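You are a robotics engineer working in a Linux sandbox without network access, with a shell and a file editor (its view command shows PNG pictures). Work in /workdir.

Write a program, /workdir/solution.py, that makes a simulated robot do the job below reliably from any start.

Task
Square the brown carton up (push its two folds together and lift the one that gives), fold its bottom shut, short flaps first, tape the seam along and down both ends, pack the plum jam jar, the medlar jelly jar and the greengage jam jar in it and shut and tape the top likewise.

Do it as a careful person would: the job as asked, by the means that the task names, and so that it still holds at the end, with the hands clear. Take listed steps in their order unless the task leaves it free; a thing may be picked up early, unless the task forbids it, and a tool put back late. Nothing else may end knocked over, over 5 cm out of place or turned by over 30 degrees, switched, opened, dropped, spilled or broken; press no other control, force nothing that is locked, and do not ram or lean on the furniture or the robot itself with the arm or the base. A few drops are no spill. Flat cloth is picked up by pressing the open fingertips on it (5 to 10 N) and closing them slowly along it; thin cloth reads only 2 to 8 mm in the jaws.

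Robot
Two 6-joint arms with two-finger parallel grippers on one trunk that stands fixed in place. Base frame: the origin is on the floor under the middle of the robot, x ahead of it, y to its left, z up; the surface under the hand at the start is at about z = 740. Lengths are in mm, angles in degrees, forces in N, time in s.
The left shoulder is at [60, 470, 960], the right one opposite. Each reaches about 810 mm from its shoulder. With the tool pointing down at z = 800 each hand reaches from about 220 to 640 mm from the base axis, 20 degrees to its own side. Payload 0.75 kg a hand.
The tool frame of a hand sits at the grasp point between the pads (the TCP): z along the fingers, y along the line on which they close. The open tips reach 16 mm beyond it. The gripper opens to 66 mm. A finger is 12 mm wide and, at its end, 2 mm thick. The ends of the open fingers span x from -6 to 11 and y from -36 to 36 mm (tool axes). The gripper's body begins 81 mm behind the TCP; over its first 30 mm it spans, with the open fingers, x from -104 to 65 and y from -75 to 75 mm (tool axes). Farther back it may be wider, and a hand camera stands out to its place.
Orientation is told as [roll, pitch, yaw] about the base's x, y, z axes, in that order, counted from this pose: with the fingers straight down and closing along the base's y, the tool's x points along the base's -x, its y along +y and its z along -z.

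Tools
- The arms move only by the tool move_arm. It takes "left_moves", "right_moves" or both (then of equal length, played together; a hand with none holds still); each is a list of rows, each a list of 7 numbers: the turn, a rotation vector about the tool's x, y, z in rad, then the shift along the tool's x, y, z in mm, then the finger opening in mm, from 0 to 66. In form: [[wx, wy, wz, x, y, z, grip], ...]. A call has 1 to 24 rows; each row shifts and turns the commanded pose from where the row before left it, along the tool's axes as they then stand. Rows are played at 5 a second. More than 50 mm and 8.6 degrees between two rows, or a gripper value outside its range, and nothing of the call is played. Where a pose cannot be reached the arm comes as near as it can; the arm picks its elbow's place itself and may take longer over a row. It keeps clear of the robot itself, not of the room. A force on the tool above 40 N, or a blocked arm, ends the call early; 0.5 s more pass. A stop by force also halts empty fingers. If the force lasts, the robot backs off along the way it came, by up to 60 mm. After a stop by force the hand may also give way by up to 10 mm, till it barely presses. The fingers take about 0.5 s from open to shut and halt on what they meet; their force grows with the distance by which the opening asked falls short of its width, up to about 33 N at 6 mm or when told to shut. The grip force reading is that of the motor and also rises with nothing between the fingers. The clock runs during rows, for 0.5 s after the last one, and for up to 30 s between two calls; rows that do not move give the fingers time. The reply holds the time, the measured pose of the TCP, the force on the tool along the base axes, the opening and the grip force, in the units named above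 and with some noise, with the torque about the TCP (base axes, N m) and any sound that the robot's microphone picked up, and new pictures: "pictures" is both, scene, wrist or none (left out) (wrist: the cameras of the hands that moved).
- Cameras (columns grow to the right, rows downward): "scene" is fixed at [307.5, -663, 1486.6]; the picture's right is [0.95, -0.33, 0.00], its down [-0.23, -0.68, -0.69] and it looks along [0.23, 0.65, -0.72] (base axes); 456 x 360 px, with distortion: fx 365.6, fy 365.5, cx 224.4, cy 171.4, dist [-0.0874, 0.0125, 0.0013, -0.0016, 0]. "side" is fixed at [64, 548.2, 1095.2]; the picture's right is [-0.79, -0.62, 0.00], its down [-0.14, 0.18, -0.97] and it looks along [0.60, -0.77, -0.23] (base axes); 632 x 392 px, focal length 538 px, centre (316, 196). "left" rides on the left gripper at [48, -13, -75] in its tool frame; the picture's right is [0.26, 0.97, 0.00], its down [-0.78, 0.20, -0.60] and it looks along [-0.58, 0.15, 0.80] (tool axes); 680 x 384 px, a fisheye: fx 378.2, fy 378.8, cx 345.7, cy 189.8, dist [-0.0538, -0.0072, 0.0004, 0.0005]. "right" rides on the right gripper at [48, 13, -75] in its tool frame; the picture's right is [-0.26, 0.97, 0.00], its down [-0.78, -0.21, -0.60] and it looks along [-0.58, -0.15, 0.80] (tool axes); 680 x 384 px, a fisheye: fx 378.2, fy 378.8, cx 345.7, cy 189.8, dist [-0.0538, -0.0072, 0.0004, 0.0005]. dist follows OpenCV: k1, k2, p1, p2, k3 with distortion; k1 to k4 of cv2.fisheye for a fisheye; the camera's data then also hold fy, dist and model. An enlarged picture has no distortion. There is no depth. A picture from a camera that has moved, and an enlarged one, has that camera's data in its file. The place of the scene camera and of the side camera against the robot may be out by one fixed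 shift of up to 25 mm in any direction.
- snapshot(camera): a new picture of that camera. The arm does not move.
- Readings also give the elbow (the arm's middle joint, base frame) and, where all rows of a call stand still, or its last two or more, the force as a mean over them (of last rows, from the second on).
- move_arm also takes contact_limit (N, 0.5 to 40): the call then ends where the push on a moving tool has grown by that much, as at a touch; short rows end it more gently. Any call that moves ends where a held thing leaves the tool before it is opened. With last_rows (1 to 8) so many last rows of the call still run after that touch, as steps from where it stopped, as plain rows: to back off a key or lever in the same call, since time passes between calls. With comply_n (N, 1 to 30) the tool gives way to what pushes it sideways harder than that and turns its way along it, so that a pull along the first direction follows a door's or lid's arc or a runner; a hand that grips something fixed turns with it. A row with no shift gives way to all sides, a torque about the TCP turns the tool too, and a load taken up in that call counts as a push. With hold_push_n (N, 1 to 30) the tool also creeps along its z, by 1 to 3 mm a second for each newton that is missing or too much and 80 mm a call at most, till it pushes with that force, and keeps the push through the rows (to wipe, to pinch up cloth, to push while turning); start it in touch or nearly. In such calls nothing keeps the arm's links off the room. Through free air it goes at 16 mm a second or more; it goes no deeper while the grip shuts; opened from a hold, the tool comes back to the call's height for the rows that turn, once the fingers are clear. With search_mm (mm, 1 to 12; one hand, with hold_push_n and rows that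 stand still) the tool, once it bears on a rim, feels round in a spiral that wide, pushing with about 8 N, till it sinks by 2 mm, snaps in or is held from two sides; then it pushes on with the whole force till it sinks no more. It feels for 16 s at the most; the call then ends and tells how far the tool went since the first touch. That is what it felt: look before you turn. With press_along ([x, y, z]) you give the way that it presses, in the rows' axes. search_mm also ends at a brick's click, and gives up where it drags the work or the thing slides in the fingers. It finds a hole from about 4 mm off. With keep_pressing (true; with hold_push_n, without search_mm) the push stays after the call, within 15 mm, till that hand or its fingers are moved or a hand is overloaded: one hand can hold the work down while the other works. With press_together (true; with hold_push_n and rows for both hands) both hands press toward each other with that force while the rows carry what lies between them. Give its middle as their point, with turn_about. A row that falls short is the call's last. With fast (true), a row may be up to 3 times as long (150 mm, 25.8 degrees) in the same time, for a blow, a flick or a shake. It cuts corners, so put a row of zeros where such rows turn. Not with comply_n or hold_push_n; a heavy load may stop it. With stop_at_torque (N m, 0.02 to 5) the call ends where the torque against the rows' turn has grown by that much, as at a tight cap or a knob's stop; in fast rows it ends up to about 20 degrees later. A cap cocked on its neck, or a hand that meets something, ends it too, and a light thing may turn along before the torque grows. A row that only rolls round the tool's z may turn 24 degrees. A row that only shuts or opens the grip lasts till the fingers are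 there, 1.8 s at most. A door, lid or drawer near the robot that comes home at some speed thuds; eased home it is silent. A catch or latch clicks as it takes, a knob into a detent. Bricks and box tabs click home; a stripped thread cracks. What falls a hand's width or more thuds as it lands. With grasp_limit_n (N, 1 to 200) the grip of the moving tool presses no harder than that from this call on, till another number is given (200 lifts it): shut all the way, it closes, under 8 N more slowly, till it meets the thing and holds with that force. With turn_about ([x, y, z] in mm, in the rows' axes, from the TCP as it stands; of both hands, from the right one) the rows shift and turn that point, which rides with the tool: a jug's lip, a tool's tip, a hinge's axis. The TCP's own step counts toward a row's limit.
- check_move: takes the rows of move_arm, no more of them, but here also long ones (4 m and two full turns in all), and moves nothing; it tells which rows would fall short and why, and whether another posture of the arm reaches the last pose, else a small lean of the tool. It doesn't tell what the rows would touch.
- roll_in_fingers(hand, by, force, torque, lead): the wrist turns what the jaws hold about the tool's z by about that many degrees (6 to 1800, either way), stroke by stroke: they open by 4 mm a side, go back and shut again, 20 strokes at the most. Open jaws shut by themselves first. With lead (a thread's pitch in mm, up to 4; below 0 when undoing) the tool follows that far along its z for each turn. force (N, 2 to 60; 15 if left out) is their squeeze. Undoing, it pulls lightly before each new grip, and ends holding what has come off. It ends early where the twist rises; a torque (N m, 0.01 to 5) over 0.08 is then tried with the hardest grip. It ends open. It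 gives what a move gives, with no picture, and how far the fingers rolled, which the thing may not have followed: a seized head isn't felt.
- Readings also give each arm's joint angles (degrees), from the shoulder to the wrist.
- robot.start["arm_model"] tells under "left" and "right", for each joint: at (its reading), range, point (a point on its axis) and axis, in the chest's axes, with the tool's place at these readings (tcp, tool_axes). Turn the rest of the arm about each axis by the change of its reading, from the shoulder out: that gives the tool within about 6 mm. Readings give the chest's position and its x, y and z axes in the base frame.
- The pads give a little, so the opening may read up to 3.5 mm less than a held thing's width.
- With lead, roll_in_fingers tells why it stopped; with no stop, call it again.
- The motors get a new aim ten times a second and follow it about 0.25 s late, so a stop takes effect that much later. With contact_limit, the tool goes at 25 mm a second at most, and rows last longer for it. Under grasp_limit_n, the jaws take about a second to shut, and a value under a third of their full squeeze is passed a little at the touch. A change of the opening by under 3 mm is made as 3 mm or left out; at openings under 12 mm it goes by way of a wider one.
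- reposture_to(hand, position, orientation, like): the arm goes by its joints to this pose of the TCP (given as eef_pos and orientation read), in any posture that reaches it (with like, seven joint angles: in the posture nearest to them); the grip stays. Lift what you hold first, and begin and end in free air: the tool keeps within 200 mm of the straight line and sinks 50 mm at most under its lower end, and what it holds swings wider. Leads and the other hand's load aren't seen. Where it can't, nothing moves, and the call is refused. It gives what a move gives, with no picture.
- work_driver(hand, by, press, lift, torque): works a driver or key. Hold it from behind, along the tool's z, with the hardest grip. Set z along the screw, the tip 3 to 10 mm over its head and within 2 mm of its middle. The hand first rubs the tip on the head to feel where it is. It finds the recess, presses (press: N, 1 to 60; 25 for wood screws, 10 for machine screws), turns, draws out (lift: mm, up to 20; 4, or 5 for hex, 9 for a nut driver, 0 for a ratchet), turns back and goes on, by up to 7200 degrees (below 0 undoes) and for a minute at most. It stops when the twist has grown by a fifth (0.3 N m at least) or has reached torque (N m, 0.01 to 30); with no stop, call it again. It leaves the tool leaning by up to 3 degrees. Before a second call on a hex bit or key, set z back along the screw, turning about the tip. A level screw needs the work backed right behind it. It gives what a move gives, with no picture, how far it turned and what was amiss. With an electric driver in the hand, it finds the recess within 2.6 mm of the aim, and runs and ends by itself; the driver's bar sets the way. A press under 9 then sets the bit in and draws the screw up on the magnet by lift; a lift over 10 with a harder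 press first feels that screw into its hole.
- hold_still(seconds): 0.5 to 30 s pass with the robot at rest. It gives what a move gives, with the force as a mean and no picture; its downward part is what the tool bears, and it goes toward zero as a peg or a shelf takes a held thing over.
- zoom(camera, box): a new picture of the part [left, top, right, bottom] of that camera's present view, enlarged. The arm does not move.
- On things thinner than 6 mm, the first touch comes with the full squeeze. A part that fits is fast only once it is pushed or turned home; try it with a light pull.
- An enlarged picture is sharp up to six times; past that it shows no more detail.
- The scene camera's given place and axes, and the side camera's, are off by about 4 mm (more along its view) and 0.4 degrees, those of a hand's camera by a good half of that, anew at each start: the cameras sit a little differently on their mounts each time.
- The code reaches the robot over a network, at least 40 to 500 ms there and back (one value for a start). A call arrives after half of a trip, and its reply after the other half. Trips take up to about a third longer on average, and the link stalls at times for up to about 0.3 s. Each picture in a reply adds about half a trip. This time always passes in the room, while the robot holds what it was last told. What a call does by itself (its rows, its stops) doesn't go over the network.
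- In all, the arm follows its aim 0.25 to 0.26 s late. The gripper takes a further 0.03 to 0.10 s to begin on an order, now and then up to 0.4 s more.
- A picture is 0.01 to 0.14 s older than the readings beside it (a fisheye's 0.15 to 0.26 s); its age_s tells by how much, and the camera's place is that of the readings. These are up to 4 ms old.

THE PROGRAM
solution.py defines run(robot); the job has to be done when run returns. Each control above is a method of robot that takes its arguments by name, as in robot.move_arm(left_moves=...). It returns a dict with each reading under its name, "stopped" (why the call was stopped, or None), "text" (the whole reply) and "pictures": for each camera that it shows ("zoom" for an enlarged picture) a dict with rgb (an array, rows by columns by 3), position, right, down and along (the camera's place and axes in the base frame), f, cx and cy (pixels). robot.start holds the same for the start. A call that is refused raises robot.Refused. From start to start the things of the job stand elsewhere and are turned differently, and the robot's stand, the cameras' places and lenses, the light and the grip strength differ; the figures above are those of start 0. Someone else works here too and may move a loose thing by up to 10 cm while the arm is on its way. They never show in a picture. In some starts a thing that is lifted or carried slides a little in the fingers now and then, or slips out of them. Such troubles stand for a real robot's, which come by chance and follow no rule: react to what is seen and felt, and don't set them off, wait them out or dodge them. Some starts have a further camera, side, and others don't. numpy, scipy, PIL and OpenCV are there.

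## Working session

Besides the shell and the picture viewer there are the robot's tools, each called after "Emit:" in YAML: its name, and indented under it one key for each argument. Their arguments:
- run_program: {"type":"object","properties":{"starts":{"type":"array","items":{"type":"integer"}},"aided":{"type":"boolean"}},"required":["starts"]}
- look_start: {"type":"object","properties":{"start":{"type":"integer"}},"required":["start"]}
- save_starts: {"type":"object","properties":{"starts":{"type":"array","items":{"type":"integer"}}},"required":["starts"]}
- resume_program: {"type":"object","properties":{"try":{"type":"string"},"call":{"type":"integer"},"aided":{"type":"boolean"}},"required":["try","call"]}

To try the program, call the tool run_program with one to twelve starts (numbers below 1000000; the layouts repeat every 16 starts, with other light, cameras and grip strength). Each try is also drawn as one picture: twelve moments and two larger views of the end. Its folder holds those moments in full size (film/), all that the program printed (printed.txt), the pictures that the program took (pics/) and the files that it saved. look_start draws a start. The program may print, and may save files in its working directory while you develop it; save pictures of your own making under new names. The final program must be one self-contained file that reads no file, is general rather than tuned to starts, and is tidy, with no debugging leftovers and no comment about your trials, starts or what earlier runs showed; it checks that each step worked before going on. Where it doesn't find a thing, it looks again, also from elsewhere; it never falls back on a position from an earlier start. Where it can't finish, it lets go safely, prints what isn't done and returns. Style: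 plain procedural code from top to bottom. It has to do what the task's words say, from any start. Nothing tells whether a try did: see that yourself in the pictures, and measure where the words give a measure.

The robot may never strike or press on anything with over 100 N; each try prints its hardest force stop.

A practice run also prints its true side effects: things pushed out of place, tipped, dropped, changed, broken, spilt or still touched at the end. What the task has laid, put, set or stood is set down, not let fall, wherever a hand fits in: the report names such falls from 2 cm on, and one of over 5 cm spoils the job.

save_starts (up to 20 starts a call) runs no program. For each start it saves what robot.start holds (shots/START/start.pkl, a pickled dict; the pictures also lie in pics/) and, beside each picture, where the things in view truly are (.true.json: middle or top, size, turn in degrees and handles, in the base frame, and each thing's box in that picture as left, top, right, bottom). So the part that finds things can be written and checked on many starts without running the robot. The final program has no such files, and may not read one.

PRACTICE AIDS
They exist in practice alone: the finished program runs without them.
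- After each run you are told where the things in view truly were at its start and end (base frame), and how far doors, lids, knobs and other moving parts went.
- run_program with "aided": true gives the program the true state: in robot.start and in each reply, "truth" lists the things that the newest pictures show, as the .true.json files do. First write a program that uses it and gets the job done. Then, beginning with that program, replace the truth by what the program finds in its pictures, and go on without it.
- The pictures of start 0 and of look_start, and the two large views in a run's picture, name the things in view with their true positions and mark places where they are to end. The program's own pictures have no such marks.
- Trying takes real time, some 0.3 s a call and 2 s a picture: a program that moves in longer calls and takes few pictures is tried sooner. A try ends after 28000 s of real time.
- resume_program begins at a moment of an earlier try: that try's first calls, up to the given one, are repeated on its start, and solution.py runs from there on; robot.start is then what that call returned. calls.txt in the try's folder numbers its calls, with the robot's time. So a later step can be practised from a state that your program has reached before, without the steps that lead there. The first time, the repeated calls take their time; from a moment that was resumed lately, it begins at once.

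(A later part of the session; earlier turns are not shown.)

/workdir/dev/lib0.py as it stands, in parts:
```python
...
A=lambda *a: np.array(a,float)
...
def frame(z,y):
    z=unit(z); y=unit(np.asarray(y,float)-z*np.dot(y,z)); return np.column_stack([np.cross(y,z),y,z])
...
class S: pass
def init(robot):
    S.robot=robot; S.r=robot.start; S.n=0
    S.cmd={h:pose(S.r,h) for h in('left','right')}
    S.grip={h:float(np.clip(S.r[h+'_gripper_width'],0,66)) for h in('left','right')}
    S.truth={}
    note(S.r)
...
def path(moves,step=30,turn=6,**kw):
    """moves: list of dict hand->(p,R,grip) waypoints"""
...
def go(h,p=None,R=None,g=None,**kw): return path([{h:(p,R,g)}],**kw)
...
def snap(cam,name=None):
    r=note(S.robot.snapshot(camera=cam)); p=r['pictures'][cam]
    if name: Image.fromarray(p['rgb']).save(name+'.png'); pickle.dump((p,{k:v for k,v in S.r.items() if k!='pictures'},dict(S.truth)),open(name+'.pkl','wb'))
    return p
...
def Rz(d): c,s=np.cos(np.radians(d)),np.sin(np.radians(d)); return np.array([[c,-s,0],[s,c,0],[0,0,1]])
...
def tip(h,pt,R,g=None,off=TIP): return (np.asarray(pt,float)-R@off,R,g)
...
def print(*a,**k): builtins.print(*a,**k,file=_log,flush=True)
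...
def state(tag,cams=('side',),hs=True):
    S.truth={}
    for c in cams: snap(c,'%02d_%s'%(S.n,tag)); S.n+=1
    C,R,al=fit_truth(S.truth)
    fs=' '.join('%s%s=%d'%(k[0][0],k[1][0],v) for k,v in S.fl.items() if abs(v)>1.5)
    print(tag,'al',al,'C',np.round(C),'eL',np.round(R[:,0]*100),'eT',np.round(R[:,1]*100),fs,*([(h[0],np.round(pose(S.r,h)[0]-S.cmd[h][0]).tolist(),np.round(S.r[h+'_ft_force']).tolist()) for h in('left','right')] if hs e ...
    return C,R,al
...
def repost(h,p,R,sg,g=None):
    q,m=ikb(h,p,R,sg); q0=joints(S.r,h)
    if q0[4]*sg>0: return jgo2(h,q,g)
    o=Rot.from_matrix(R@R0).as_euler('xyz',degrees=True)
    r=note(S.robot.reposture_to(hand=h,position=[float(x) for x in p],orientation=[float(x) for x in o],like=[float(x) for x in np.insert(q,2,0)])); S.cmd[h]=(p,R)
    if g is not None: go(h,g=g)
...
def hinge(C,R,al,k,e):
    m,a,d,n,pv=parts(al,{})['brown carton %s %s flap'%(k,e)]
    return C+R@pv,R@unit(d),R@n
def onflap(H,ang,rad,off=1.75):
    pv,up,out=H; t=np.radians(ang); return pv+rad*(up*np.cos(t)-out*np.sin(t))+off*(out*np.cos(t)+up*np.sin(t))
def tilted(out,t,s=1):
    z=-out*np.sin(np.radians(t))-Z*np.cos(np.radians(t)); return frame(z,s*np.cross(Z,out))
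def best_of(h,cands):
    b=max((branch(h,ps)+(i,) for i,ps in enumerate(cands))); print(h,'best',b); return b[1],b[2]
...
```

```bash
cd /workdir; cat dev/lib0.py; echo ------; cat dev/e13.py; cat dev/show.sh dev/last.sh
```

```text
import numpy as np, pickle, json, cv2
from PIL import Image
from scipy.spatial.transform import Rotation as Rot
np.set_printoptions(precision=1,suppress=True,linewidth=200)
R0=np.diag([-1.,1.,-1.])
A=lambda *a: np.array(a,float)
def unit(v): v=np.asarray(v,float); return v/np.linalg.norm(v)
def rv(v): return Rot.from_rotvec(v).as_matrix()
def rot(ax,deg): return rv(unit(ax)*np.radians(deg))
def logR(R): return Rot.from_matrix(R).as_rotvec()
def rpy(r,p,y): return Rot.from_euler('xyz',[r,p,y],degrees=True).as_matrix()@R0
def frame(z,y):
    z=unit(z); y=unit(np.asarray(y,float)-z*np.dot(y,z)); return np.column_stack([np.cross(y,z),y,z])
def pose(r,h):
    return np.array(r[h+'_eef_pos'],float), rpy(*r[h+'_orientation'])
class S: pass
def init(robot):
    S.robot=robot; S.r=robot.start; S.n=0
    S.cmd={h:pose(S.r,h) for h in('left','right')}
    S.grip={h:float(np.clip(S.r[h+'_gripper_width'],0,66)) for h in('left','right')}
    S.truth={}
    note(S.r)
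def note(r):
    if 'time_s' in r: S.r=r
    for t in r.get('truth') or []: S.truth[t['name']]=t
    return r
def rows_to(p0,R0_,p1,R1,n,g0,g1):
    w=logR(R0_.T@R1)/n; out=[]; R=R0_
    for i in range(n):
        out.append(list(w)+list(R.T@(p1-p0)/n)+[g1]); R=R@rv(w)
    return out
def path(moves,step=30,turn=6,**kw):
    """moves: list of dict hand->(p,R,grip) waypoints"""
    hands=sorted({h for m in moves for h in m})
    rows={h:[] for h in hands}; track={h:[] for h in hands}
    cur={h:S.cmd[h] for h in hands}; g=dict(S.grip)
    for m in moves:
        n=1; tg={}
        for h in hands:
            t=m.get(h,(None,None,None)); t=tuple(t)+(None,)*(3-len(t))
            p=cur[h][0] if t[0] is None else np.asarray(t[0],float); R=cur[h][1] if t[1] is None else t[1]
            if t[2] is not None: g[h]=t[2]
            tg[h]=(p,R)
            n=max(n,int(np.ceil(np.linalg.norm(p-cur[h][0])/step-1e-6)),int(np.ceil(np.degrees(np.linalg.norm(logR(cur[h][1].T@R)))/turn-1e-6)))
        for h in hands:
            rows[h]+=rows_to(*cur[h],*tg[h],n,g[h],g[h]); cur[h]=tg[h]
    N=len(rows[hands[0]])
    for i in range(0,N,24):
        r=note(S.robot.move_arm(**{h+'_moves':[[float(x) for x in q] for q in rows[h][i:i+24]] for h in hands},**kw))
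        if 'out of reach' in r['text']:
            print('SHORT',[l[:150] for l in r['text'].split('\n') if 'out of reach' in l])
            for h in hands: S.cmd[h]=pose(r,h); S.grip[h]=g[h]
            return r
        if r['stopped']:
            'as was asked' in r['stopped'] or print('STOPPED',r['stopped'][:110])
            for h in hands: S.cmd[h]=pose(r,h); S.grip[h]=g[h]
            if 'as was asked' not in r['stopped']:
                for h in S.cmd: S.cmd[h]=pose(r,h)
            return r
    for h in hands: S.cmd[h]=cur[h]; S.grip[h]=g[h]
    return r
def go(h,p=None,R=None,g=None,**kw): return path([{h:(p,R,g)}],**kw)
def rep(h,tag=''):
    p,R=pose(S.r,h); c,Rc=S.cmd[h]
    print(f"{tag} t={S.r['time_s']} {h} p={p} err={p-c} rerr={np.degrees(logR(R@Rc.T))} F={np.array(S.r[h+'_ft_force'])} w={S.r[h+'_gripper_width']} q={np.array(S.r[h+'_joint angles'])}")
def snap(cam,name=None):
    r=note(S.robot.snapshot(camera=cam)); p=r['pictures'][cam]
    if name: Image.fromarray(p['rgb']).save(name+'.png'); pickle.dump((p,{k:v for k,v in S.r.items() if k!='pictures'},dict(S.truth)),open(name+'.pkl','wb'))
    return p
def zoom(cam,box,name=None):
    r=note(S.robot.zoom(camera=cam,box=[int(b) for b in box])); p=r['pictures']['zoom']
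    if name: Image.fromarray(p['rgb']).save(name+'.png'); pickle.dump((p,{k:v for k,v in S.r.items() if k!='pictures'},dict(S.truth)),open(name+'.pkl','wb'))
    return p
def project(c,P):
    P=np.atleast_2d(P)-c['position']; X=np.stack([P@c['right'],P@c['down'],P@c['along']],-1)
    fx=c['f']; fy=c.get('fy',fx); m=c.get('model')
    if m=='fisheye':
        r=np.hypot(X[:,0],X[:,1])+1e-9; th=np.arctan2(r,X[:,2]); k=c['dist']; t2=th*th
        d=th*(1+t2*(k[0]+t2*(k[1]+t2*(k[2]+t2*k[3])))); x=X[:,0]/r*d; y=X[:,1]/r*d
    else:
        x=X[:,0]/X[:,2]; y=X[:,1]/X[:,2]
        if m=='radial':
            k1,k2,p1,p2,k3=c['dist']; r2=x*x+y*y; s=1+r2*(k1+r2*(k2+r2*k3))
            x,y=x*s+2*p1*x*y+p2*(r2+2*x*x), y*s+p1*(r2+2*y*y)+2*p2*x*y
    return np.stack([fx*x+c['cx'],fy*y+c['cy']],-1)
def zoom_at(cam,P,rad,name):
    c=S.robot.start['pictures'][cam] if cam in S.robot.start.get('pictures',{}) and cam in('scene','side') else S.cams[cam]
    u=project(c,P)[0]; d=np.linalg.norm(np.asarray(P)-c['position']); k=c['f']*rad/d; H,W=c['rgb'].shape[:2]
    return zoom(cam,[max(0,u[0]-k*W/H),max(0,u[1]-k),min(W,u[0]+k*W/H),min(H,u[1]+k)],name)
SH={'left':A(60,470,960),'right':A(60,-470,960)}; SG={'left':-1,'right':1}
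LO=A(-175,-104,2,-175,-105,-175); HI=A(175,70,178,175,126,175)
RT=np.array([[0,0,1.],[0,1,0],[-1,0,0]])
L1=np.hypot(300,60); OF=np.degrees(np.arctan2(60,300)); L2=300.; L3=199.8
def Rx(d): c,s=np.cos(np.radians(d)),np.sin(np.radians(d)); return np.array([[1,0,0],[0,c,-s],[0,s,c]])
def Ry(d): c,s=np.cos(np.radians(d)),np.sin(np.radians(d)); return np.array([[c,0,s],[0,1,0],[-s,0,c]])
def Rz(d): c,s=np.cos(np.radians(d)),np.sin(np.radians(d)); return np.array([[c,-s,0],[s,c,0],[0,0,1]])
def joints(r,h): return np.array(r[h+'_joint angles'],float)[[0,1,3,4,5,6]]
def fk(h,q,full=False):
    s=SG[h]; R=Rz(s*q[0]); e=SH[h]+R@Ry(q[1])@A(60,0,300)
    R=R@Ry(q[1]+q[2]-90); w=e+R[:,0]*L2
    R=R@Rx(s*q[3])@Ry(q[4])@Rx(s*q[5]); p=w+R[:,0]*L3
    return (p,R@RT,e,w) if full else (p,R@RT)
def ik(h,p,R,near=None):
    """returns q, margin(deg; <0 infeasible)"""
    s=SG[h]; w=p-R[:,2]*L3-SH[h]; q1=np.degrees(np.arctan2(w[1],w[0])); r=np.hypot(w[0],w[1]); d=np.linalg.norm(w)
    over=max(0,d-(L1+L2-1)); d=min(d,L1+L2-1)
    a=np.degrees(np.arccos((L1*L1+d*d-L2*L2)/(2*L1*d))); b=np.degrees(np.arccos((L1*L1+L2*L2-d*d)/(2*L1*L2)))
    q2=np.degrees(np.arctan2(r,w[2]))-a-OF; q3=180-b+OF
    M=(Rz(q1)@Ry(q2+q3-90)).T@R@RT.T
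    best=None
    for sg in(1,-1):
        q5=sg*np.degrees(np.arccos(np.clip(M[0,0],-1,1)))
        q4=np.degrees(np.arctan2(sg*M[1,0],-sg*M[2,0])); q6=np.degrees(np.arctan2(sg*M[0,1],sg*M[0,2]))
        q=A(s*q1,q2,q3,s*q4,q5,s*q6); m=min(np.min(q-LO),np.min(HI-q),q3-OF-8)-over
        c=-m if near is None else np.abs(q-near).max()
        if near is None: c=abs(q4)
        if best is None or c<best[0]: best=(c,q,m)
    return best[1],best[2]
CAM={'right':(A(48,13,-75),unit([-0.58,-0.15,0.80])),'left':(A(48,-13,-75),unit([-0.58,0.15,0.80]))}
def look_pose(h,target,direction,dist):
    d=unit(direction); cam,al=CAM[h]; best=None
    b=unit(np.cross(al,[1,0,0])); T=np.column_stack([al,b,np.cross(al,b)])
    b2=unit(np.cross(d,[.31,.2,.1])); W=np.column_stack([d,b2,np.cross(d,b2)])
    for a in range(0,360,10):
        R=rot(d,a)@W@T.T; p=target-d*dist-R@cam; q,m=ik(h,p,R)
        sc=min(m,15)-0.02*np.abs(q-joints(S.r,h)).sum()-max(0,830-p[2])
        if best is None or sc>best[0]: best=(sc,p,R,q,m)
    return best[1:]
def jgo(h,q,g=None,**kw):
    q0=ik(h,*S.cmd[h],near=joints(S.r,h))[0]; n=int(np.abs(q-q0).max()/4)+1
    return path([{h:fk(h,q0+(q-q0)*(i+1)/n)+(g,)} for i in range(n)],step=45,turn=8,**kw)
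TIP=A(2.5,0,16)
def tip(h,pt,R,g=None,off=TIP): return (np.asarray(pt,float)-R@off,R,g)
def angles():
    T=S.truth; o=''
    for k in ['left wall','right wall','back wall']+[a+' '+b+' flap' for b in('bottom','top') for a in('left','right','front','back')]:
        t=T.get('brown carton '+k); o+=' %s=%s'%(''.join(w[0] for w in k.split()[:2]),'?' if t is None else int(t['now']))
    c=T.get('brown carton',{}); i=T.get('brown carton inside',{})
    return o+' c=%s yaw=%s tilt=%s in=%s'%(c.get('centre'),c.get('yaw'),c.get('tilt'),i.get('top'))
def obs(tag,cam='scene',hs=('left','right')):
    S.truth={}; snap(cam,'%02d_%s'%(S.n,tag)); S.n+=1
    print(tag,'t',S.r['time_s'],angles())
    for h in hs: print('    ',h[0],'err',pose(S.r,h)[0]-S.cmd[h][0],'F',np.array(S.r[h+'_ft_force']),'w',S.r[h+'_gripper_width'])
Z=A(0,0,1)
def check(h,p,R):
    q,m=ik(h,p,R,near=joints(S.r,h))
    if m<1: print('UNREACH',h,p,q,m)
    return q
import builtins
_log=open('log.txt','w')
def print(*a,**k): builtins.print(*a,**k,file=_log,flush=True)
def lowest(R,g):
    pts=np.array([[x,y*(g/2+2),16] for x in(-6,11) for y in(-1,1)]); return (pts@R.T)[:,2].min()
def touch(h,d,dist,lim=4,step=3):
    r=go(h,S.cmd[h][0]+unit(d)*dist,step=step,contact_limit=lim); p,R=pose(r,h)
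    print('touch',h,p,'low %.1f'%(p[2]+lowest(R,S.grip[h])),'F',r[h+'_ft_force'],r['stopped'] is not None)
    return p
def down(h,z=740):
    for i in range(4):
        p,R=S.cmd[h]; low=p[2]+lowest(R,S.grip[h])
        go(h,p-Z*(low-z+10),step=3,contact_limit=5); p,R=pose(S.r,h); low=p[2]+lowest(R,S.grip[h])
        if low<z+3: break
    print('down',h,i,'low %.1f'%low); return low
_obs=obs
def o1(tag,cam='side'):
    S.truth={}; snap(cam,'%02d_%s'%(S.n,tag)); S.n+=1; T=S.truth; c=T.get('brown carton',{})
    w=[T['brown carton '+k+' wall']['now'] for k in('left','right','back') if 'brown carton '+k+' wall' in T]
    print(tag,w[:1],c.get('centre'),c.get('yaw'),c.get('tilt'),*[(h[0],np.round(pose(S.r,h)[0]-S.cmd[h][0]).tolist(),np.round(S.r[h+'_ft_force']).tolist()) for h in('left','right')])
def flat_truth():
    S.truth={}; snap('side'); 
    if 'brown carton' not in S.truth: snap('scene')
    t=S.truth['brown carton']; yaw=t['yaw']; eL=Rz(yaw)[:,0]; c=A(*t['centre'][:2],740)
    return c-100*eL,eL,Rz(yaw)[:,1],yaw
def drag_flat(mid,yaw1):
    FL,eL,eT,yaw=flat_truth(); R=frame(-Z,-eT); p=FL+240*eL
    go('right',*tip('right',p+60*Z,R,66)); go('right',*tip('right',p+30*Z,R),step=10); down('right',752); go('right',S.cmd['right'][0]-4*Z)
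    go('right',A(*(A(*mid,0)+70*Rz(yaw1)[:,0])[:2],S.cmd['right'][0][2])-A(1,1,0)*(Rz(yaw1-yaw)@R@TIP),Rz(yaw1-yaw)@R,step=8,turn=2)
    go('right',S.cmd['right'][0]+50*Z)
from scipy.optimize import least_squares
def walls(al):
    """name -> (inner face centre, along, outward, half length, hinge height) in carton frame"""
    d=A(np.cos(np.radians(al)),0,np.sin(np.radians(al))); n=A(d[2],0,-d[0]); X=A(1,0,0)
    return {'front':(-70*d,X,-Z,100,48),'back':(70*d,X,Z,100,48),'left':(-100*X,d,-n,70,44.5),'right':(100*X,d,n,70,44.5)}
def parts(al,fl):
    out={}; Y=A(0,1,0)
    for k,(c,a,n,hl,hh) in walls(al).items():
        m=c+1.75*n; out['brown carton' if k=='front' else 'brown carton %s wall'%k]=(m,a*hl,Y*hh,n,None)
        for e,s in(('top',1),('bottom',-1)):
            t=np.radians(fl.get((k,e),0)); d=s*Y*np.cos(t)-n*np.sin(t); pv=m+s*hh*Y
            out['brown carton %s %s flap'%(k,e)]=(pv+35.3*d,a*(hl-5),d*35.3,n*np.cos(t)+s*Y*np.sin(t),pv)
    return out
def fit_truth(T):
    al=getattr(S,'al',2); fl=getattr(S,'fl',{})
    for n,t in T.items():
        w=n.split()
        if n.endswith('wall'): al=180-t['now'] if 'back' in n else t['now']
        if n.endswith('flap'): fl[(w[2],w[3])]=t['now']
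    P=parts(al,fl); a=[];b=[]
    for n,t in T.items():
        if n in P:
            a.append(P[n][0]); b.append(t['centre'])
            if P[n][4] is not None: a.append(P[n][4]); b.append(t['pivot'])
    if 'brown carton inside' in T:
        d=walls(al)['front'][0]; a.append(d+A(0,-42,70)); b.append(T['brown carton inside']['top'])
    a=np.array(a); b=np.array(b); R=Rot.align_vectors(b-b.mean(0),a-a.mean(0))[0].as_matrix()
    S.al=al; S.fl=fl; S.C=b.mean(0)-R@a.mean(0); S.R=R
    return S.C,R,al
def state(tag,cams=('side',),hs=True):
    S.truth={}
    for c in cams: snap(c,'%02d_%s'%(S.n,tag)); S.n+=1
    C,R,al=fit_truth(S.truth)
    fs=' '.join('%s%s=%d'%(k[0][0],k[1][0],v) for k,v in S.fl.items() if abs(v)>1.5)
    print(tag,'al',al,'C',np.round(C),'eL',np.round(R[:,0]*100),'eT',np.round(R[:,1]*100),fs,*([(h[0],np.round(pose(S.r,h)[0]-S.cmd[h][0]).tolist(),np.round(S.r[h+'_ft_force']).tolist()) for h in('left','right')] if hs else []))
    return C,R,al
def tippos(h):
    p,R=pose(S.r,h); return p+R@TIP
def both(L,R,**kw): return path([{'left':L,'right':R}],**kw)
def turn_box(C,ax,half,deg,C1,dims,tilt=55,g=56,sq=11,a0=None,ax1=None):
    """ax: horizontal unit vector toward left hand; dims: corner list (along, up) in the turning plane"""
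    a0=-deg/2 if a0 is None else a0; side=np.cross(ax,Z); ax1=ax if ax1 is None else ax1
    yaw=np.degrees(np.arctan2(np.cross(ax,ax1)[2],ax@ax1))
    def poses(c,a,gap,f=0):
        m={}; W=Rz(yaw*f)
        for h,s in(('left',1),('right',-1)):
            R=W@rot(ax,a0+a)@frame(-s*ax*np.sin(np.radians(tilt))-Z*np.cos(np.radians(tilt)),s*side)
            m[h]=tip(h,c+s*W@ax*(half+gap),R,g)
        return m
    for h in('left','right'):
        m,sg=branch(h,[poses(C+z*Z,0,50*z/130)[h] for z in(130,60)]+[poses(C+(C1-C)*f+40*Z*np.sin(f*np.pi),deg*f,0,f)[h] for f in np.linspace(0,1,15)]+[poses(C1+150*Z,deg,60,1)[h]]); print(h,m,sg)
        P=poses(C+130*Z,0,50)[h]; repost(h,P[0],P[1],sg,g)
    path([poses(C,0,30)],step=20); path([poses(C,0,5)],step=8); path([poses(C,0,-sq)],step=4); state('grip')
    mv=[]
    for f in np.linspace(0,1,int(abs(deg)/6)+1):
        low=max(-(rot(ax,deg*f)@(side*u+Z*w))[2] for u,w in dims); c=C+(C1-C)*f; c[2]=740+low+22
        mv.append(poses(c,deg*f,-sq,f))
    path(mv,step=10); state('turned')
    path([poses(C1-2*Z,deg,-sq,1)],step=4); state('down')
    path([poses(C1-2*Z,deg,5,1)],step=4); path([poses(C1,deg,40,1)],step=12); path([poses(C1+150*Z,deg,60,1)]); state('free')

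def ikb(h,p,R,sg):
    s=SG[h]; w=p-R[:,2]*L3-SH[h]; q1=np.degrees(np.arctan2(w[1],w[0])); r=np.hypot(w[0],w[1]); d=np.linalg.norm(w)
    over=max(0,d-(L1+L2-1)); d=min(d,L1+L2-1)
    a=np.degrees(np.arccos((L1*L1+d*d-L2*L2)/(2*L1*d))); b=np.degrees(np.arccos((L1*L1+L2*L2-d*d)/(2*L1*L2)))
    q2=np.degrees(np.arctan2(r,w[2]))-a-OF; q3=180-b+OF
    M=(Rz(q1)@Ry(q2+q3-90)).T@R@RT.T
    q5=sg*np.degrees(np.arccos(np.clip(M[0,0],-1,1)))
    q4=np.degrees(np.arctan2(sg*M[1,0],-sg*M[2,0])); q6=np.degrees(np.arctan2(sg*M[0,1],sg*M[0,2]))
    q=A(s*q1,q2,q3,s*q4,q5,s*q6)
    return q,min(np.min(q-LO),np.min(HI-q),q3-OF-8,abs(q5)+2)-over
def branch(h,ps):
    """best wrist branch for a dense list of poses: (margin, sign)"""
    out=[]
    for sg in(1,-1):
        Q=[ikb(h,p[0],p[1],sg) for p in ps]; m=min(x[1] for x in Q); q=np.array([x[0] for x in Q])
        if len(q)>1 and np.abs(np.diff(q,axis=0)).max()>120: m=-50
        out.append((round(min(m,15)+(.5 if sg*joints(S.r,h)[4]>0 else 0),1),sg))
    return max(out)
def repost(h,p,R,sg,g=None):
    q,m=ikb(h,p,R,sg); q0=joints(S.r,h)
    if q0[4]*sg>0: return jgo2(h,q,g)
    o=Rot.from_matrix(R@R0).as_euler('xyz',degrees=True)
    r=note(S.robot.reposture_to(hand=h,position=[float(x) for x in p],orientation=[float(x) for x in o],like=[float(x) for x in np.insert(q,2,0)])); S.cmd[h]=(p,R)
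    if g is not None: go(h,g=g)
def jgo2(h,q,g=None,**kw):
    q0=ikb(h,*S.cmd[h],np.sign(q[4]))[0]; n=int(np.abs(q-q0).max()/4)+1
    return path([{h:fk(h,q0+(q-q0)*(i+1)/n)+(g,)} for i in range(n)],step=45,turn=8,**kw)
def hinge(C,R,al,k,e):
    m,a,d,n,pv=parts(al,{})['brown carton %s %s flap'%(k,e)]
    return C+R@pv,R@unit(d),R@n
def onflap(H,ang,rad,off=1.75):
    pv,up,out=H; t=np.radians(ang); return pv+rad*(up*np.cos(t)-out*np.sin(t))+off*(out*np.cos(t)+up*np.sin(t))
def tilted(out,t,s=1):
    z=-out*np.sin(np.radians(t))-Z*np.cos(np.radians(t)); return frame(z,s*np.cross(Z,out))
def best_of(h,cands):
    b=max((branch(h,ps)+(i,) for i,ps in enumerate(cands))); print(h,'best',b); return b[1],b[2]
BODY=np.array([(0,y,-88,24) for y in(-55,-20,20,55)]+[(-87,-8,-117,27),(-87,8,-117,27),(-45,0,-112,20),(0,0,-130,36),(0,0,-170,34),(0,0,-200,36)],float)
FING=np.array([(0,1,13,3),(0,4,2,6),(8,8,-14,8),(-8,8,-14,8),(15,12,-32,10),(-15,12,-32,10),(16,15,-54,13),(-16,15,-54,13)],float)
def spheres(h,q,g):
    p,R,e,w=fk(h,q,True); f=FING+A(0,g/2,0,0); y=-13*(h=='left')+13*(h=='right')
    T=np.vstack([f,f*A(1,-1,1,1),BODY,[(54,y,-78,14),(35,y,-82,9)]]); T[:,:3]=T[:,:3]@R.T+p
    arm=[list(w+(e-w)*t)+[32] for t in np.linspace(.12,1,7)]+[list(e+(SH[h]-e)*t)+[36] for t in(.2,.4,.6)]
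    return np.vstack([T,arm])
def boxdist(Sp,c,R,half):
    d=np.abs((Sp[:,:3]-c)@R)-half
    return np.linalg.norm(np.maximum(d,0),axis=1)+np.minimum(d.max(1),0)-Sp[:,3]
DECK=(A(-110,0,800),np.eye(3),A(300,700,33))
def PF(h,H,ang,t=40,off=2,rad=52,along=0,out=None):
    out=H[2] if out is None else out
    Rt=tilted(out,t,1)
    if Rt[:,0]@out>0: Rt=Rt@Rz(180)
    return tip(h,onflap(H,ang,rad,off)+np.cross(H[1],H[2])*along,Rt,0,A(0,0,16))
------
def run(robot):
    init(robot)
    C,R,al=state('s',('scene','side'))
    H={h:hinge(C,R,al,k,'bottom') for h,k in(('left','back'),('right','front'))}; n=H['left'][2]; e=np.cross(n,Z); top=C+46.25*Z
    RH=frame(-Z*np.cos(.26)-n*np.sin(.26),-e)
    def hold(z): return tip('left',top+14*n+z*Z,RH,66,A(0,0,16))
    def P(h,a,t=55,off=0,rad=48,s=1,along=-25):
        Rt=tilted(H[h][2],t)
        if Rt[:,0]@H[h][2]>0: Rt=Rt@Rz(180)
        return tip(h,onflap(H[h],a,rad,off)+along*e,Rt,0,A(0,0,16))
    sg,i=best_of('right',[[P('right',0,off=40),P('right',90)]]); p=P('right',0,off=40); repost('right',p[0]+60*Z,p[1],sg,0)
    sg,i=best_of('left',[[hold(110),hold(-12)]]); repost('left',*hold(110)[:2],sg,66)
    go('left',*hold(30)); snap('left','l0'); go('left',*hold(-12),step=6); state('hold')
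    h='right'; go(h,*P(h,0,off=20)); path([{h:P(h,a,off=-6)} for a in range(0,51,10)],step=6); state('f50')
    path([{h:P(h,a,off=-6)} for a in range(60,91,10)],step=6); state('f90')
    go('left',g=50); go('left',hold(110)[0]+20*n,step=15); go('left',S.cmd['left'][0]+110*n)
    go(h,S.cmd[h][0]-4*Z); C,R,al=state('out'); H['left']=hinge(C,R,al,'back','bottom')
    h='left'; sg,i=best_of(h,[[P(h,0,off=40),P(h,90)]]); p=P(h,0,off=40); repost(h,p[0]+80*Z,p[1],sg,0)
    go(h,*P(h,0,off=20,along=20)); path([{h:P(h,a,off=-6,along=20)} for a in range(0,51,10)],step=6); state('f50')
    path([{h:P(h,a,off=-6,along=20)} for a in range(60,91,10)],step=6); state('f90')
    path([{h:(S.cmd[h][0]+H[h][2]*20+55*Z,) for h in H}],step=8)
    path([{h:(S.cmd[h][0]+H[h][2]*130+60*Z,) for h in H}]); C,R,al=state('rel',('scene','side'))
. /workdir/dev/last.sh; pwd; cat log.txt | sed 's/\.0\b//g; s/[][(),'"'"']//g; s/\. / /g; s/  */ /g' | cut -c1-${1:-170}
cd /workdir/runs/$(ls /workdir/runs | sort -n | tail -1)
```

Emit:
resume_program:
  try: "028_start4"
  call: 126
  aided: true

```text
start 4: the program ran to its end; ended at 294 s after 29 calls; force stops 0; side effects: none; picture: runs/030_start4/film.png
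truly, at the start (base frame, mm): brown carton middle [395.0, 4.0, 742.0], turned -79.0 degrees; plum jam jar middle [576.0, 185.0, 772.0], turned -12.0 degrees; brown carton inside top [353.0, -4.0, 813.0], turned -79.0 degrees; medlar jelly jar middle [343.0, 278.0, 772.0], turned -140.0 degrees; greengage jam jar middle [433.0, 246.0, 772.0], turned 154.0 degrees; brown carton left bottom flap middle [310.0, 18.0, 748.0], turned to 0.0 degrees (shut 90.0, open 0.0); brown carton front bottom flap middle [312.0, -12.0, 742.0], turned to 0.0 degrees (shut 90.0, open 0.0); brown carton left wall middle [389.0, 33.0, 748.0], turned to 2.0 degrees (shut 90.0, open 0.0); brown carton back bottom flap middle [339.0, -149.0, 751.0], turned to 0.0 degrees (shut 90.0, open 0.0); brown carton back wall middle [421.0, -134.0, 751.0], turned to 178.0 degrees (shut 90.0, open 0.0); brown carton left top flap middle [467.0, 49.0, 748.0], turned to 0.0 degrees (shut 90.0, open 0.0); brown carton front top flap middle [477.0, 20.0, 742.0], turned to 0.0 degrees (shut 90.0, open 0.0); brown carton right bottom flap middle [348.0, -178.0, 744.0], turned to -0.0 degrees (shut 90.0, open 0.0); brown carton right wall middle [427.0, -163.0, 744.0], turned to 2.0 degrees (shut 90.0, open 0.0); brown carton back top flap middle [503.0, -118.0, 751.0], turned to 0.0 degrees (shut 90.0, open 0.0); brown carton right top flap middle [505.0, -148.0, 744.0], turned to -0.0 degrees (shut 90.0, open 0.0)
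truly, at the end (base frame, mm): brown carton middle [328.0, -68.0, 859.0], turned -30.0 degrees; plum jam jar middle [588.0, 198.0, 772.0], turned -12.0 degrees; brown carton inside top [364.0, -5.0, 901.0], turned -30.0 degrees; greengage jam jar middle [422.0, 259.0, 772.0], turned 161.0 degrees; brown carton back bottom flap middle [405.0, 53.0, 943.0], turned to 1.2 degrees (shut 90.0, open 0.0); brown carton front bottom flap middle [329.0, -67.0, 943.0], turned to 1.5 degrees (shut 90.0, open 0.0); brown carton back wall middle [405.0, 54.0, 859.0], turned to 92.6 degrees (shut 90.0, open 0.0); brown carton right bottom flap middle [426.0, -39.0, 910.0], turned to 78.4 degrees (shut 90.0, open 0.0); brown carton left bottom flap middle [308.0, 25.0, 910.0], turned to 79.1 degrees (shut 90.0, open 0.0); brown carton right wall middle [455.0, -58.0, 859.0], turned to 87.4 degrees (shut 90.0, open 0.0); brown carton left wall middle [279.0, 44.0, 859.0], turned to 87.4 degrees (shut 90.0, open 0.0); brown carton back top flap middle [405.0, 53.0, 775.0], turned to 1.1 degrees (shut 90.0, open 0.0); brown carton front top flap middle [329.0, -67.0, 775.0], turned to 1.1 degrees (shut 90.0, open 0.0); brown carton right top flap middle [455.0, -58.0, 779.0], turned to -0.0 degrees (shut 90.0, open 0.0); brown carton left top flap middle [279.0, 44.0, 779.0], turned to 0.0 degrees (shut 90.0, open 0.0); red tape gun middle [439.0, -441.0, 769.0], turned 10.0 degrees
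truly, parts that move: brown carton left bottom flap turns from 90 (shut) to 0 (open) degrees: 0 at the start, 0 to 91.7 on the way, 79.1 at the end; brown carton front bottom flap turns from 90 (shut) to 0 (open) degrees: 0 at the start, -1.3 to 2.3 on the way, 1.5 at the end; brown carton left wall turns from 90 (shut) to 0 (open) degrees: 2 at the start, 2 to 92.6 on the way, 87.4 at the end; brown carton back bottom flap turns from 90 (shut) to 0 (open) degrees: 0 at the start, -1.5 to 6.3 on the way, 1.2 at the end; brown carton back wall turns from 90 (shut) to 0 (open) degrees: 178 at the start, 87.4 to 178 on the way, 92.6 at the end; brown carton left top flap turns from 90 (shut) to 0 (open) degrees: 0 at the start, 0 to 0 on the way, 0 at the end; brown carton front top flap turns from 90 (shut) to 0 (open) degrees: 0 at the start, 0 to 7.1 on the way, 1.1 at the end; brown carton right bottom flap turns from 90 (shut) to 0 (open) degrees: -0 at the start, -0 to 101.9 on the way, 78.4 at the end
```

```bash
cd /workdir; sh dev/show.sh 220
```

```text
/workdir/runs/030_start4
s al 87.3 C 371 -33 859 eL 100 6 -0 eT -0 -0 -100 lb=79 rb=78 l 0 0 0 1 0 -1 r 0 0 0 5 4 1
right best 15.5 1 0
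left best 15.5 1 0
hold al 87.3 C 371 -33 859 eL 100 6 -0 eT -0 -0 -100 lb=91 rb=100 l 5 -2 2 4 -4 3 r -0 -1 1 3 0 -1
f50 al 92.6 C 366 5 859 eL 95 -31 -0 eT -0 -0 -100 fb=2 lb=79 rb=101 l 4 -2 2 3 -3 2 r -2 -4 6 -3 -4 1
f90 al 92.6 C 371 15 859 eL 92 -39 -0 eT -0 -0 -100 fb=1 lb=79 rb=101 l 4 -1 2 2 -2 0 r 2 -1 10 -0 -2 2
out al 90.3 C 366 18 859 eL 91 -41 0 eT 0 -0 -100 lb=79 rb=78 l 2 -3 -5 5 -5 2 r 3 -0 11 -0 -1 2
left best 15.5 1 0
f50 al 88.3 C 378 18 868 eL 86 -51 -0 eT 7 12 -99 bb=6 lb=79 rb=78 l 24 20 8 2 8 3 r 1 -1 9 -3 -6 2
f90 al 87.5 C 379 12 863 eL 84 -55 -0 eT 4 6 -100 fb=2 bb=1 lb=79 rb=78 ft=7 l 35 27 10 8 9 3 r -0 -2 8 -6 -9 5
rel al 87.4 C 367 -7 859 eL 87 -50 -0 eT 0 0 -100 lb=79 rb=78 l 2 -1 -7 0 -0 -2 r 3 1 3 4 1 -2
```

View /workdir/runs/030_start4/film.png

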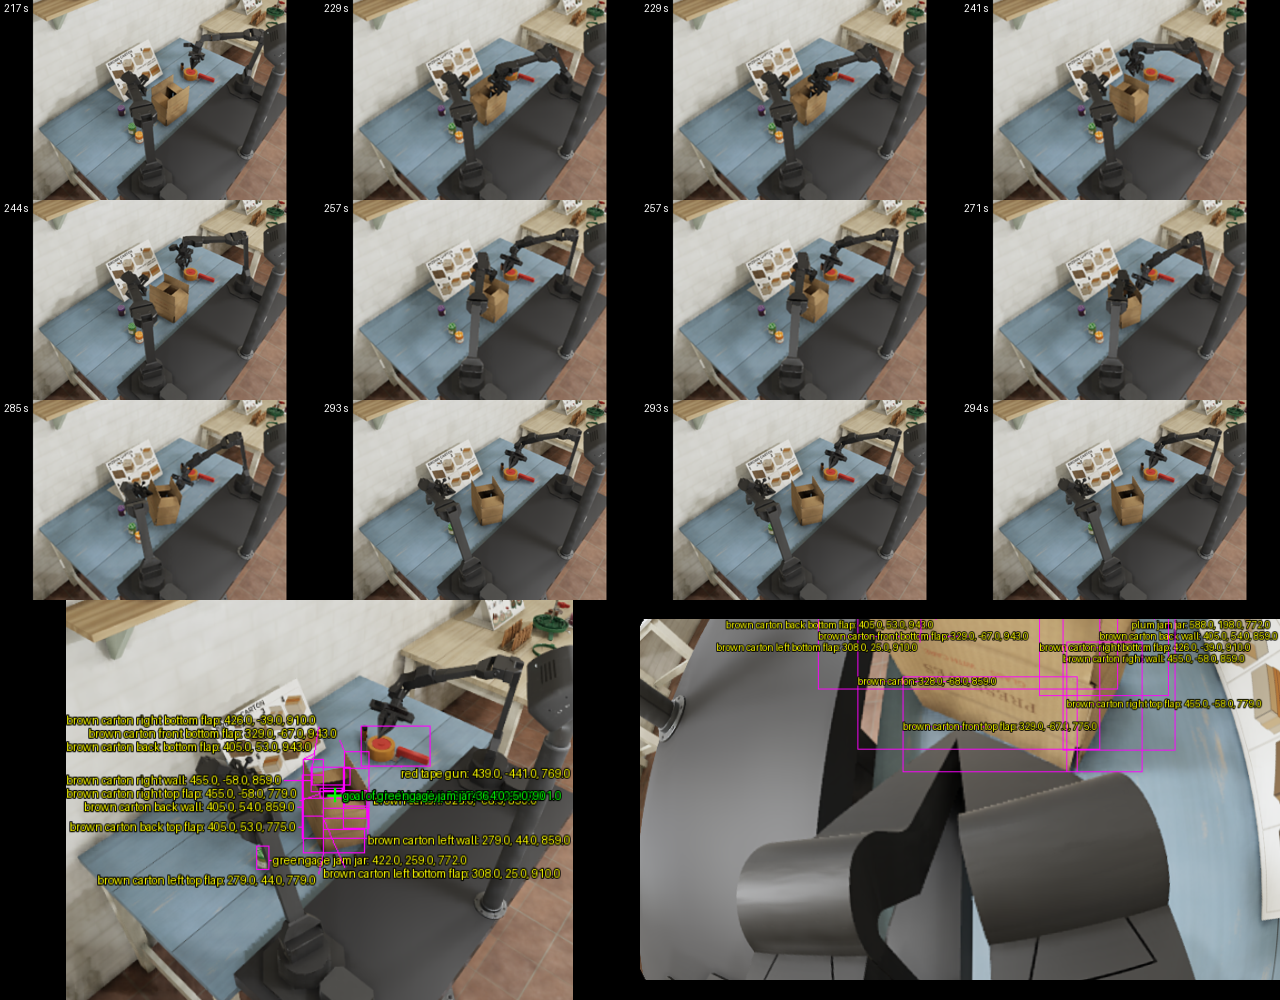

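```bash
cd /workdir; cat dev/e12.py; cat runs/029_start4/log.txt | sed 's/\.0\b//g; s/[][(),'"'"']//g; s/\. / /g; s/  */ /g' | cut -c1-150; echo; cat dev/e10.py; cat runs/027_start4/log.txt | sed 's/\.0\b//g; s/[][(),'"'"']//g; s/\. / /g; s/  */ /g' | cut -c1-150
```

```text
def run(robot):
    init(robot)
    C,R,al=state('s',('scene','side'))
    H={h:hinge(C,R,al,h,'bottom') for h in('left','right')}; sn={'left':1,'right':-1}
    def P(h,a,t=38,off=0,rad=52,s=None):
        Rt=tilted(H[h][2],t)@Rz(90*(s or sn[h]))
        return tip(h,onflap(H[h],a,rad,off)-Rt[:,0]*8,Rt,0,A(0,0,16))
    def press(hs,t,hold,tag,top=140):
        path([{h:P(h,60,t,rad=44) for h in hs}]); path([{h:P(h,a,t,off=-4,rad=44) for h in hs} for a in range(80,top+1,10)],step=6)
        for i in range(hold//30): note(robot.hold_still(seconds=30))
        state('at'+tag,hs=True)
        path([{h:P(h,a,t,rad=44) for h in hs} for a in range(120,19,-20)],step=8)
        path([{h:(S.cmd[h][0]+H[h][2]*100+80*Z,) for h in hs}]); state('rel'+tag,('scene','side'),hs=False)
    press(H,27,0,'0'); press(H,27,60,'60'); press(['right'],5,0,'deep',160); press(H,27,120,'120')
    note(robot.hold_still(seconds=30));note(robot.hold_still(seconds=30)); state('wait',('scene','side'),hs=False)
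s al 87.2 C 352 -23 859 eL -8 -100 0 eT -0 0 -100 rb=78 lb=84 ft=1 l 0 0 0 2 -1 -1 r 0 0 0 3 1 1
at0 al 87.3 C 350 -22 859 eL -8 -100 0 eT 0 -0 -100 rb=130 lb=131 ft=2 l -1 -10 14 3 -5 10 r 4 10 16 5 6 9
rel0 al 87.2 C 350 -23 859 eL -8 -100 0 eT -0 -0 -100 rb=78 lb=82 ft=1
at60 al 87.3 C 348 -23 859 eL -8 -100 -0 eT 0 0 -100 rb=129 lb=130 ft=3 l -2 -11 14 1 -4 6 r 2 10 16 2 5 9
rel60 al 87.2 C 349 -24 859 eL -8 -100 -0 eT 0 0 -100 rb=78 lb=83 ft=1
atdeep al 87.2 C 346 -63 859 eL -16 -99 0 eT 0 -0 -100 rb=133 lb=80 l 1 -3 -2 2 -2 -1 r 0 4 -2 5 5 1
reldeep al 87.2 C 346 -67 859 eL -16 -99 -0 eT -0 0 -100 rb=79 lb=80
at120 al 87.2 C 341 -82 859 eL -16 -99 0 eT -0 -0 -100 rb=109 lb=80 l 1 -1 4 -0 0 -0 r 1 2 4 -0 2 0
rel120 al 87.2 C 341 -83 859 eL -16 -99 -0 eT -0 0 -100 rb=79 lb=80
wait al 87.2 C 341 -83 859 eL -16 -99 -0 eT -0 0 -100 rb=79 lb=80

def run(robot):
    init(robot)
    p,R=S.cmd['right']; go('right',p-4*Z,g=30); go('right'); go('right',p-R[:,2]*45+20*Z,step=15)
    C,R,al=state('s',('scene','side'))
    H={h:hinge(C,R,al,h,'bottom') for h in('left','right')}; sn={}
    def P(h,a,t=38,off=0,rad=52,s=None):
        Rt=tilted(H[h][2],t)@Rz(90*(s or sn[h]))
        return tip(h,onflap(H[h],a,rad,off)-Rt[:,0]*8,Rt,0,A(0,0,16))
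    for h in H:
        sg,i=best_of(h,[[(P(h,0,off=40,s=s)[0]+100*Z,P(h,0,s=s)[1]),P(h,0,s=s),P(h,135,s=s)] for s in(1,-1)]); sn[h]=(1,-1)[i]
        p=P(h,0,off=40); repost(h,p[0]+100*Z,p[1],sg,0)
    path([{h:P(h,0,off=25) for h in H}]); path([{h:P(h,a,off=-4) for h in H} for a in range(0,91,10)],step=6); state('f90')
    path([{h:P(h,a,30,off=-4,rad=46) for h in H} for a in(100,110,120)],step=5); state('f120')
    path([{h:P(h,a,26,off=-4,rad=44) for h in H} for a in(130,140)],step=5); state('f140')
    note(robot.hold_still(seconds=20)); state('held')
    path([{h:P(h,a,30,rad=44) for h in H} for a in range(120,19,-20)],step=8); state('rel')
    path([{h:(S.cmd[h][0]+H[h][2]*100+80*Z,) for h in H}])
    note(robot.hold_still(seconds=10)); C,R,al=state('wait',('scene','side'))
s al 89.6 C 355 -23 859 eL -12 -99 -0 eT -0 0 -100 l -0 0 0 0 -0 0 r -3 -0 -4 -7 -5 -2
left best 15.5 1 0
right best 15.5 1 1
f90 al 87.6 C 357 -20 859 eL -11 -99 -0 eT 0 0 -100 rb=99 lb=91 ft=1 l 11 3 7 1 2 5 r 4 -2 4 1 -0 5
f120 al 87.1 C 354 -20 859 eL -10 -99 -0 eT -0 0 -100 rb=128 lb=119 ft=3 l 1 -4 9 2 -2 5 r -3 5 6 2 2 8
f140 al 86.9 C 351 -21 859 eL -8 -100 0 eT -0 -0 -100 rb=130 lb=131 ft=3 l -5 -12 10 -0 -4 8 r -3 15 13 4 12 14
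held al 87.1 C 350 -21 859 eL -8 -100 0 eT 0 -0 -100 rb=130 lb=131 ft=3 l -5 -13 10 -1 -6 9 r -4 14 13 4 11 13
rel al 87.2 C 352 -23 859 eL -8 -100 0 eT -0 0 -100 rb=78 lb=84 ft=1 l 3 -1 -11 6 -5 -0 r -2 2 -11 5 4 -1
wait al 87.2 C 352 -23 859 eL -8 -100 0 eT -0 0 -100 rb=78 lb=84 ft=1 l 1 -0 -7 2 -1 -1 r -2 0 -7 3 2 1
```

```bash
cd /workdir
cat > dev/e14.py <<'E'
def run(robot):
    init(robot)
    C,R,al=state('s',('scene','side'))
    H={h:hinge(C,R,al,k,'bottom') for h,k in(('left','back'),('right','front'))}; n=H['left'][2]; e=np.cross(n,Z); top=C+46.25*Z
    RH=frame(-Z*np.cos(.26)-n*np.sin(.26),-e)
    def hold(z,g): return tip('left',top+(14+.27*z)*n+z*Z,RH,g,A(0,0,16))
    def P(h,a,t=55,off=0,rad=54,s=1,along=0):
        Rt=tilted(H[h][2],t)
        if Rt[:,0]@H[h][2]>0: Rt=Rt@Rz(180)
        return tip(h,onflap(H[h],a,rad,off)+along*e,Rt,0,A(0,0,16))
    sg,i=best_of('right',[[P('right',0,off=40),P('right',90)]]); p=P('right',0,off=40); repost('right',p[0]+60*Z,p[1],sg,0)
    sg,i=best_of('left',[[hold(110,36),hold(-12,36)]]); repost('left',*hold(110,36)[:2],sg,36)
    go('left',*hold(30,36)); go('left',*hold(3,36),step=6); go('left',g=66); state('in'); print(S.r['left_gripper_width'],S.r['left_grip_force'])
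    go('left',*hold(-14,66),step=6); state('hold'); print(S.r['left_gripper_width'],S.r['left_grip_force']); snap('left','l0')
    h='right'; go(h,*P(h,0,off=20)); path([{h:P(h,a,off=-10)} for a in range(0,51,10)],step=6); state('f50')
    path([{h:P(h,a,off=-8,rad=48)} for a in range(60,91,10)],step=6); state('f90')
    go('left',g=36); go('left',hold(110,36)[0],step=15); go('left',S.cmd['left'][0]+110*n)
    go(h,S.cmd[h][0]-8*Z); C,R,al=state('out'); H['left']=hinge(C,R,al,'back','bottom')
    h='left'; sg,i=best_of(h,[[P(h,0,off=40),P(h,90)]]); p=P(h,0,off=40); repost(h,p[0]+80*Z,p[1],sg,0)
    go(h,*P(h,0,off=20)); path([{h:P(h,a,off=-10)} for a in range(0,51,10)],step=6); state('f50')
    path([{h:P(h,a,off=-8,rad=48)} for a in range(60,91,10)],step=6); state('f90')
    path([{h:(S.cmd[h][0]+H[h][2]*20+60*Z,) for h in H}],step=8)
    path([{h:(S.cmd[h][0]+H[h][2]*130+60*Z,) for h in H}]); C,R,al=state('rel',('scene','side'))
E
cat dev/lib0.py dev/e14.py > solution.py; ls runs/028_start4/*.pkl | tail -2; python3 dev/fake.py runs/030_start4/01_s.pkl 2>&1 | tail
```

```text
runs/028_start4/07_rel.pkl
runs/028_start4/08_rel.pkl
right best (15.5, 1, 0)
left best (15.5, 1, 0)
left best (15.5, 1, 0)
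```

Emit:
resume_program:
  try: "028_start4"
  call: 126
  aided: true

```text
start 4: the program ran to its end; ended at 301 s after 32 calls; force stops 0; side effects: none; picture: runs/031_start4/film.png
truly, at the start (base frame, mm): brown carton middle [395.0, 4.0, 742.0], turned -79.0 degrees; plum jam jar middle [576.0, 185.0, 772.0], turned -12.0 degrees; brown carton inside top [353.0, -4.0, 813.0], turned -79.0 degrees; medlar jelly jar middle [343.0, 278.0, 772.0], turned -140.0 degrees; greengage jam jar middle [433.0, 246.0, 772.0], turned 154.0 degrees; brown carton left bottom flap middle [310.0, 18.0, 748.0], turned to 0.0 degrees (shut 90.0, open 0.0); brown carton front bottom flap middle [312.0, -12.0, 742.0], turned to 0.0 degrees (shut 90.0, open 0.0); brown carton left wall middle [389.0, 33.0, 748.0], turned to 2.0 degrees (shut 90.0, open 0.0); brown carton back bottom flap middle [339.0, -149.0, 751.0], turned to 0.0 degrees (shut 90.0, open 0.0); brown carton back wall middle [421.0, -134.0, 751.0], turned to 178.0 degrees (shut 90.0, open 0.0); brown carton left top flap middle [467.0, 49.0, 748.0], turned to 0.0 degrees (shut 90.0, open 0.0); brown carton front top flap middle [477.0, 20.0, 742.0], turned to 0.0 degrees (shut 90.0, open 0.0); brown carton right bottom flap middle [348.0, -178.0, 744.0], turned to -0.0 degrees (shut 90.0, open 0.0); brown carton right wall middle [427.0, -163.0, 744.0], turned to 2.0 degrees (shut 90.0, open 0.0); brown carton back top flap middle [503.0, -118.0, 751.0], turned to 0.0 degrees (shut 90.0, open 0.0); brown carton right top flap middle [505.0, -148.0, 744.0], turned to -0.0 degrees (shut 90.0, open 0.0)
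truly, at the end (base frame, mm): brown carton middle [328.0, -68.0, 859.0], turned -17.0 degrees; plum jam jar middle [588.0, 198.0, 772.0], turned -12.0 degrees; brown carton inside top [349.0, 0.0, 901.0], turned -17.0 degrees; medlar jelly jar middle [343.0, 278.0, 772.0], turned -140.0 degrees; greengage jam jar middle [422.0, 259.0, 772.0], turned 161.0 degrees; brown carton back bottom flap middle [375.0, 67.0, 943.0], turned to -0.3 degrees (shut 90.0, open 0.0); brown carton front bottom flap middle [328.0, -69.0, 943.0], turned to -0.7 degrees (shut 90.0, open 0.0); brown carton back wall middle [375.0, 67.0, 859.0], turned to 92.6 degrees (shut 90.0, open 0.0); brown carton right bottom flap middle [416.0, -19.0, 910.0], turned to 78.3 degrees (shut 90.0, open 0.0); brown carton right wall middle [449.0, -30.0, 859.0], turned to 87.4 degrees (shut 90.0, open 0.0); brown carton left bottom flap middle [287.0, 17.0, 910.0], turned to 78.9 degrees (shut 90.0, open 0.0); brown carton back top flap middle [375.0, 66.0, 775.0], turned to 1.2 degrees (shut 90.0, open 0.0); brown carton front top flap middle [328.0, -68.0, 775.0], turned to 0.8 degrees (shut 90.0, open 0.0); brown carton left wall middle [254.0, 29.0, 859.0], turned to 87.4 degrees (shut 90.0, open 0.0); brown carton right top flap middle [449.0, -30.0, 779.0], turned to 0.2 degrees (shut 90.0, open 0.0); red tape gun middle [439.0, -441.0, 769.0], turned 10.0 degrees
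truly, parts that move: brown carton left bottom flap turns from 90 (shut) to 0 (open) degrees: 0 at the start, 0 to 90.5 on the way, 78.9 at the end; brown carton front bottom flap turns from 90 (shut) to 0 (open) degrees: 0 at the start, -0.8 to 2.6 on the way, -0.7 at the end; brown carton left wall turns from 90 (shut) to 0 (open) degrees: 2 at the start, 2 to 92.5 on the way, 87.4 at the end; brown carton back bottom flap turns from 90 (shut) to 0 (open) degrees: 0 at the start, -1.3 to 9 on the way, -0.3 at the end; brown carton back wall turns from 90 (shut) to 0 (open) degrees: 178 at the start, 87.5 to 178 on the way, 92.6 at the end; brown carton left top flap turns from 90 (shut) to 0 (open) degrees: 0 at the start, 0 to 0 on the way, -0 at the end; brown carton front top flap turns from 90 (shut) to 0 (open) degrees: 0 at the start, 0 to 13.4 on the way, 0.8 at the end; brown carton right bottom flap turns from 90 (shut) to 0 (open) degrees: -0 at the start, -0 to 97.2 on the way, 78.3 at the end
```

```bash
cd /workdir; sh dev/show.sh 220
```

```text
/workdir/runs/031_start4
s al 87.3 C 371 -33 859 eL 100 6 -0 eT -0 -0 -100 lb=79 rb=78 l 0 0 0 1 0 -1 r 0 0 0 5 4 1
right best 15.5 1 0
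left best 15.5 1 0
in al 88.3 C 378 -34 859 eL 100 6 -0 eT -0 -0 -100 lb=78 rb=78 l 3 -2 9 -3 3 4 r -0 -1 2 2 1 0
61.4 0.3
hold al 87.6 C 375 -38 859 eL 100 6 -0 eT -0 -0 -100 lb=89 rb=92 l 5 -1 12 2 -1 3 r -0 -2 2 2 2 -1
65.5 0
f50 al 92.5 C 370 19 859 eL 93 -37 -0 eT -0 -0 -100 fb=2 lb=79 rb=96 l 5 -0 9 -0 2 2 r 0 -6 7 -3 -5 1
f90 al 91.3 C 373 25 859 eL 95 -33 -0 eT -0 -0 -100 lb=79 rb=97 l 7 1 8 -0 1 1 r 4 -2 11 1 -3 2
out al 88.6 C 367 29 859 eL 94 -34 -0 eT -0 -0 -100 lb=79 rb=78 l 1 -1 -3 4 -5 2 r 2 -0 13 1 -0 2
left best 15.5 1 0
f50 al 88.7 C 367 27 870 eL 97 -24 -0 eT 6 25 -97 bb=9 lb=79 rb=79 ft=8 l 29 26 11 0 16 9 r 7 -10 4 -4 -14 1
f90 al 87.1 C 371 24 867 eL 97 -25 -0 eT 6 22 -97 lb=79 rb=78 ft=13 l 43 29 26 5 19 18 r 8 -13 3 -3 -13 3
rel al 87.4 C 352 -1 859 eL 96 -29 0 eT 0 0 -100 lb=78 rb=78 l 2 -1 -8 1 0 -2 r 2 -4 3 5 1 -1
```

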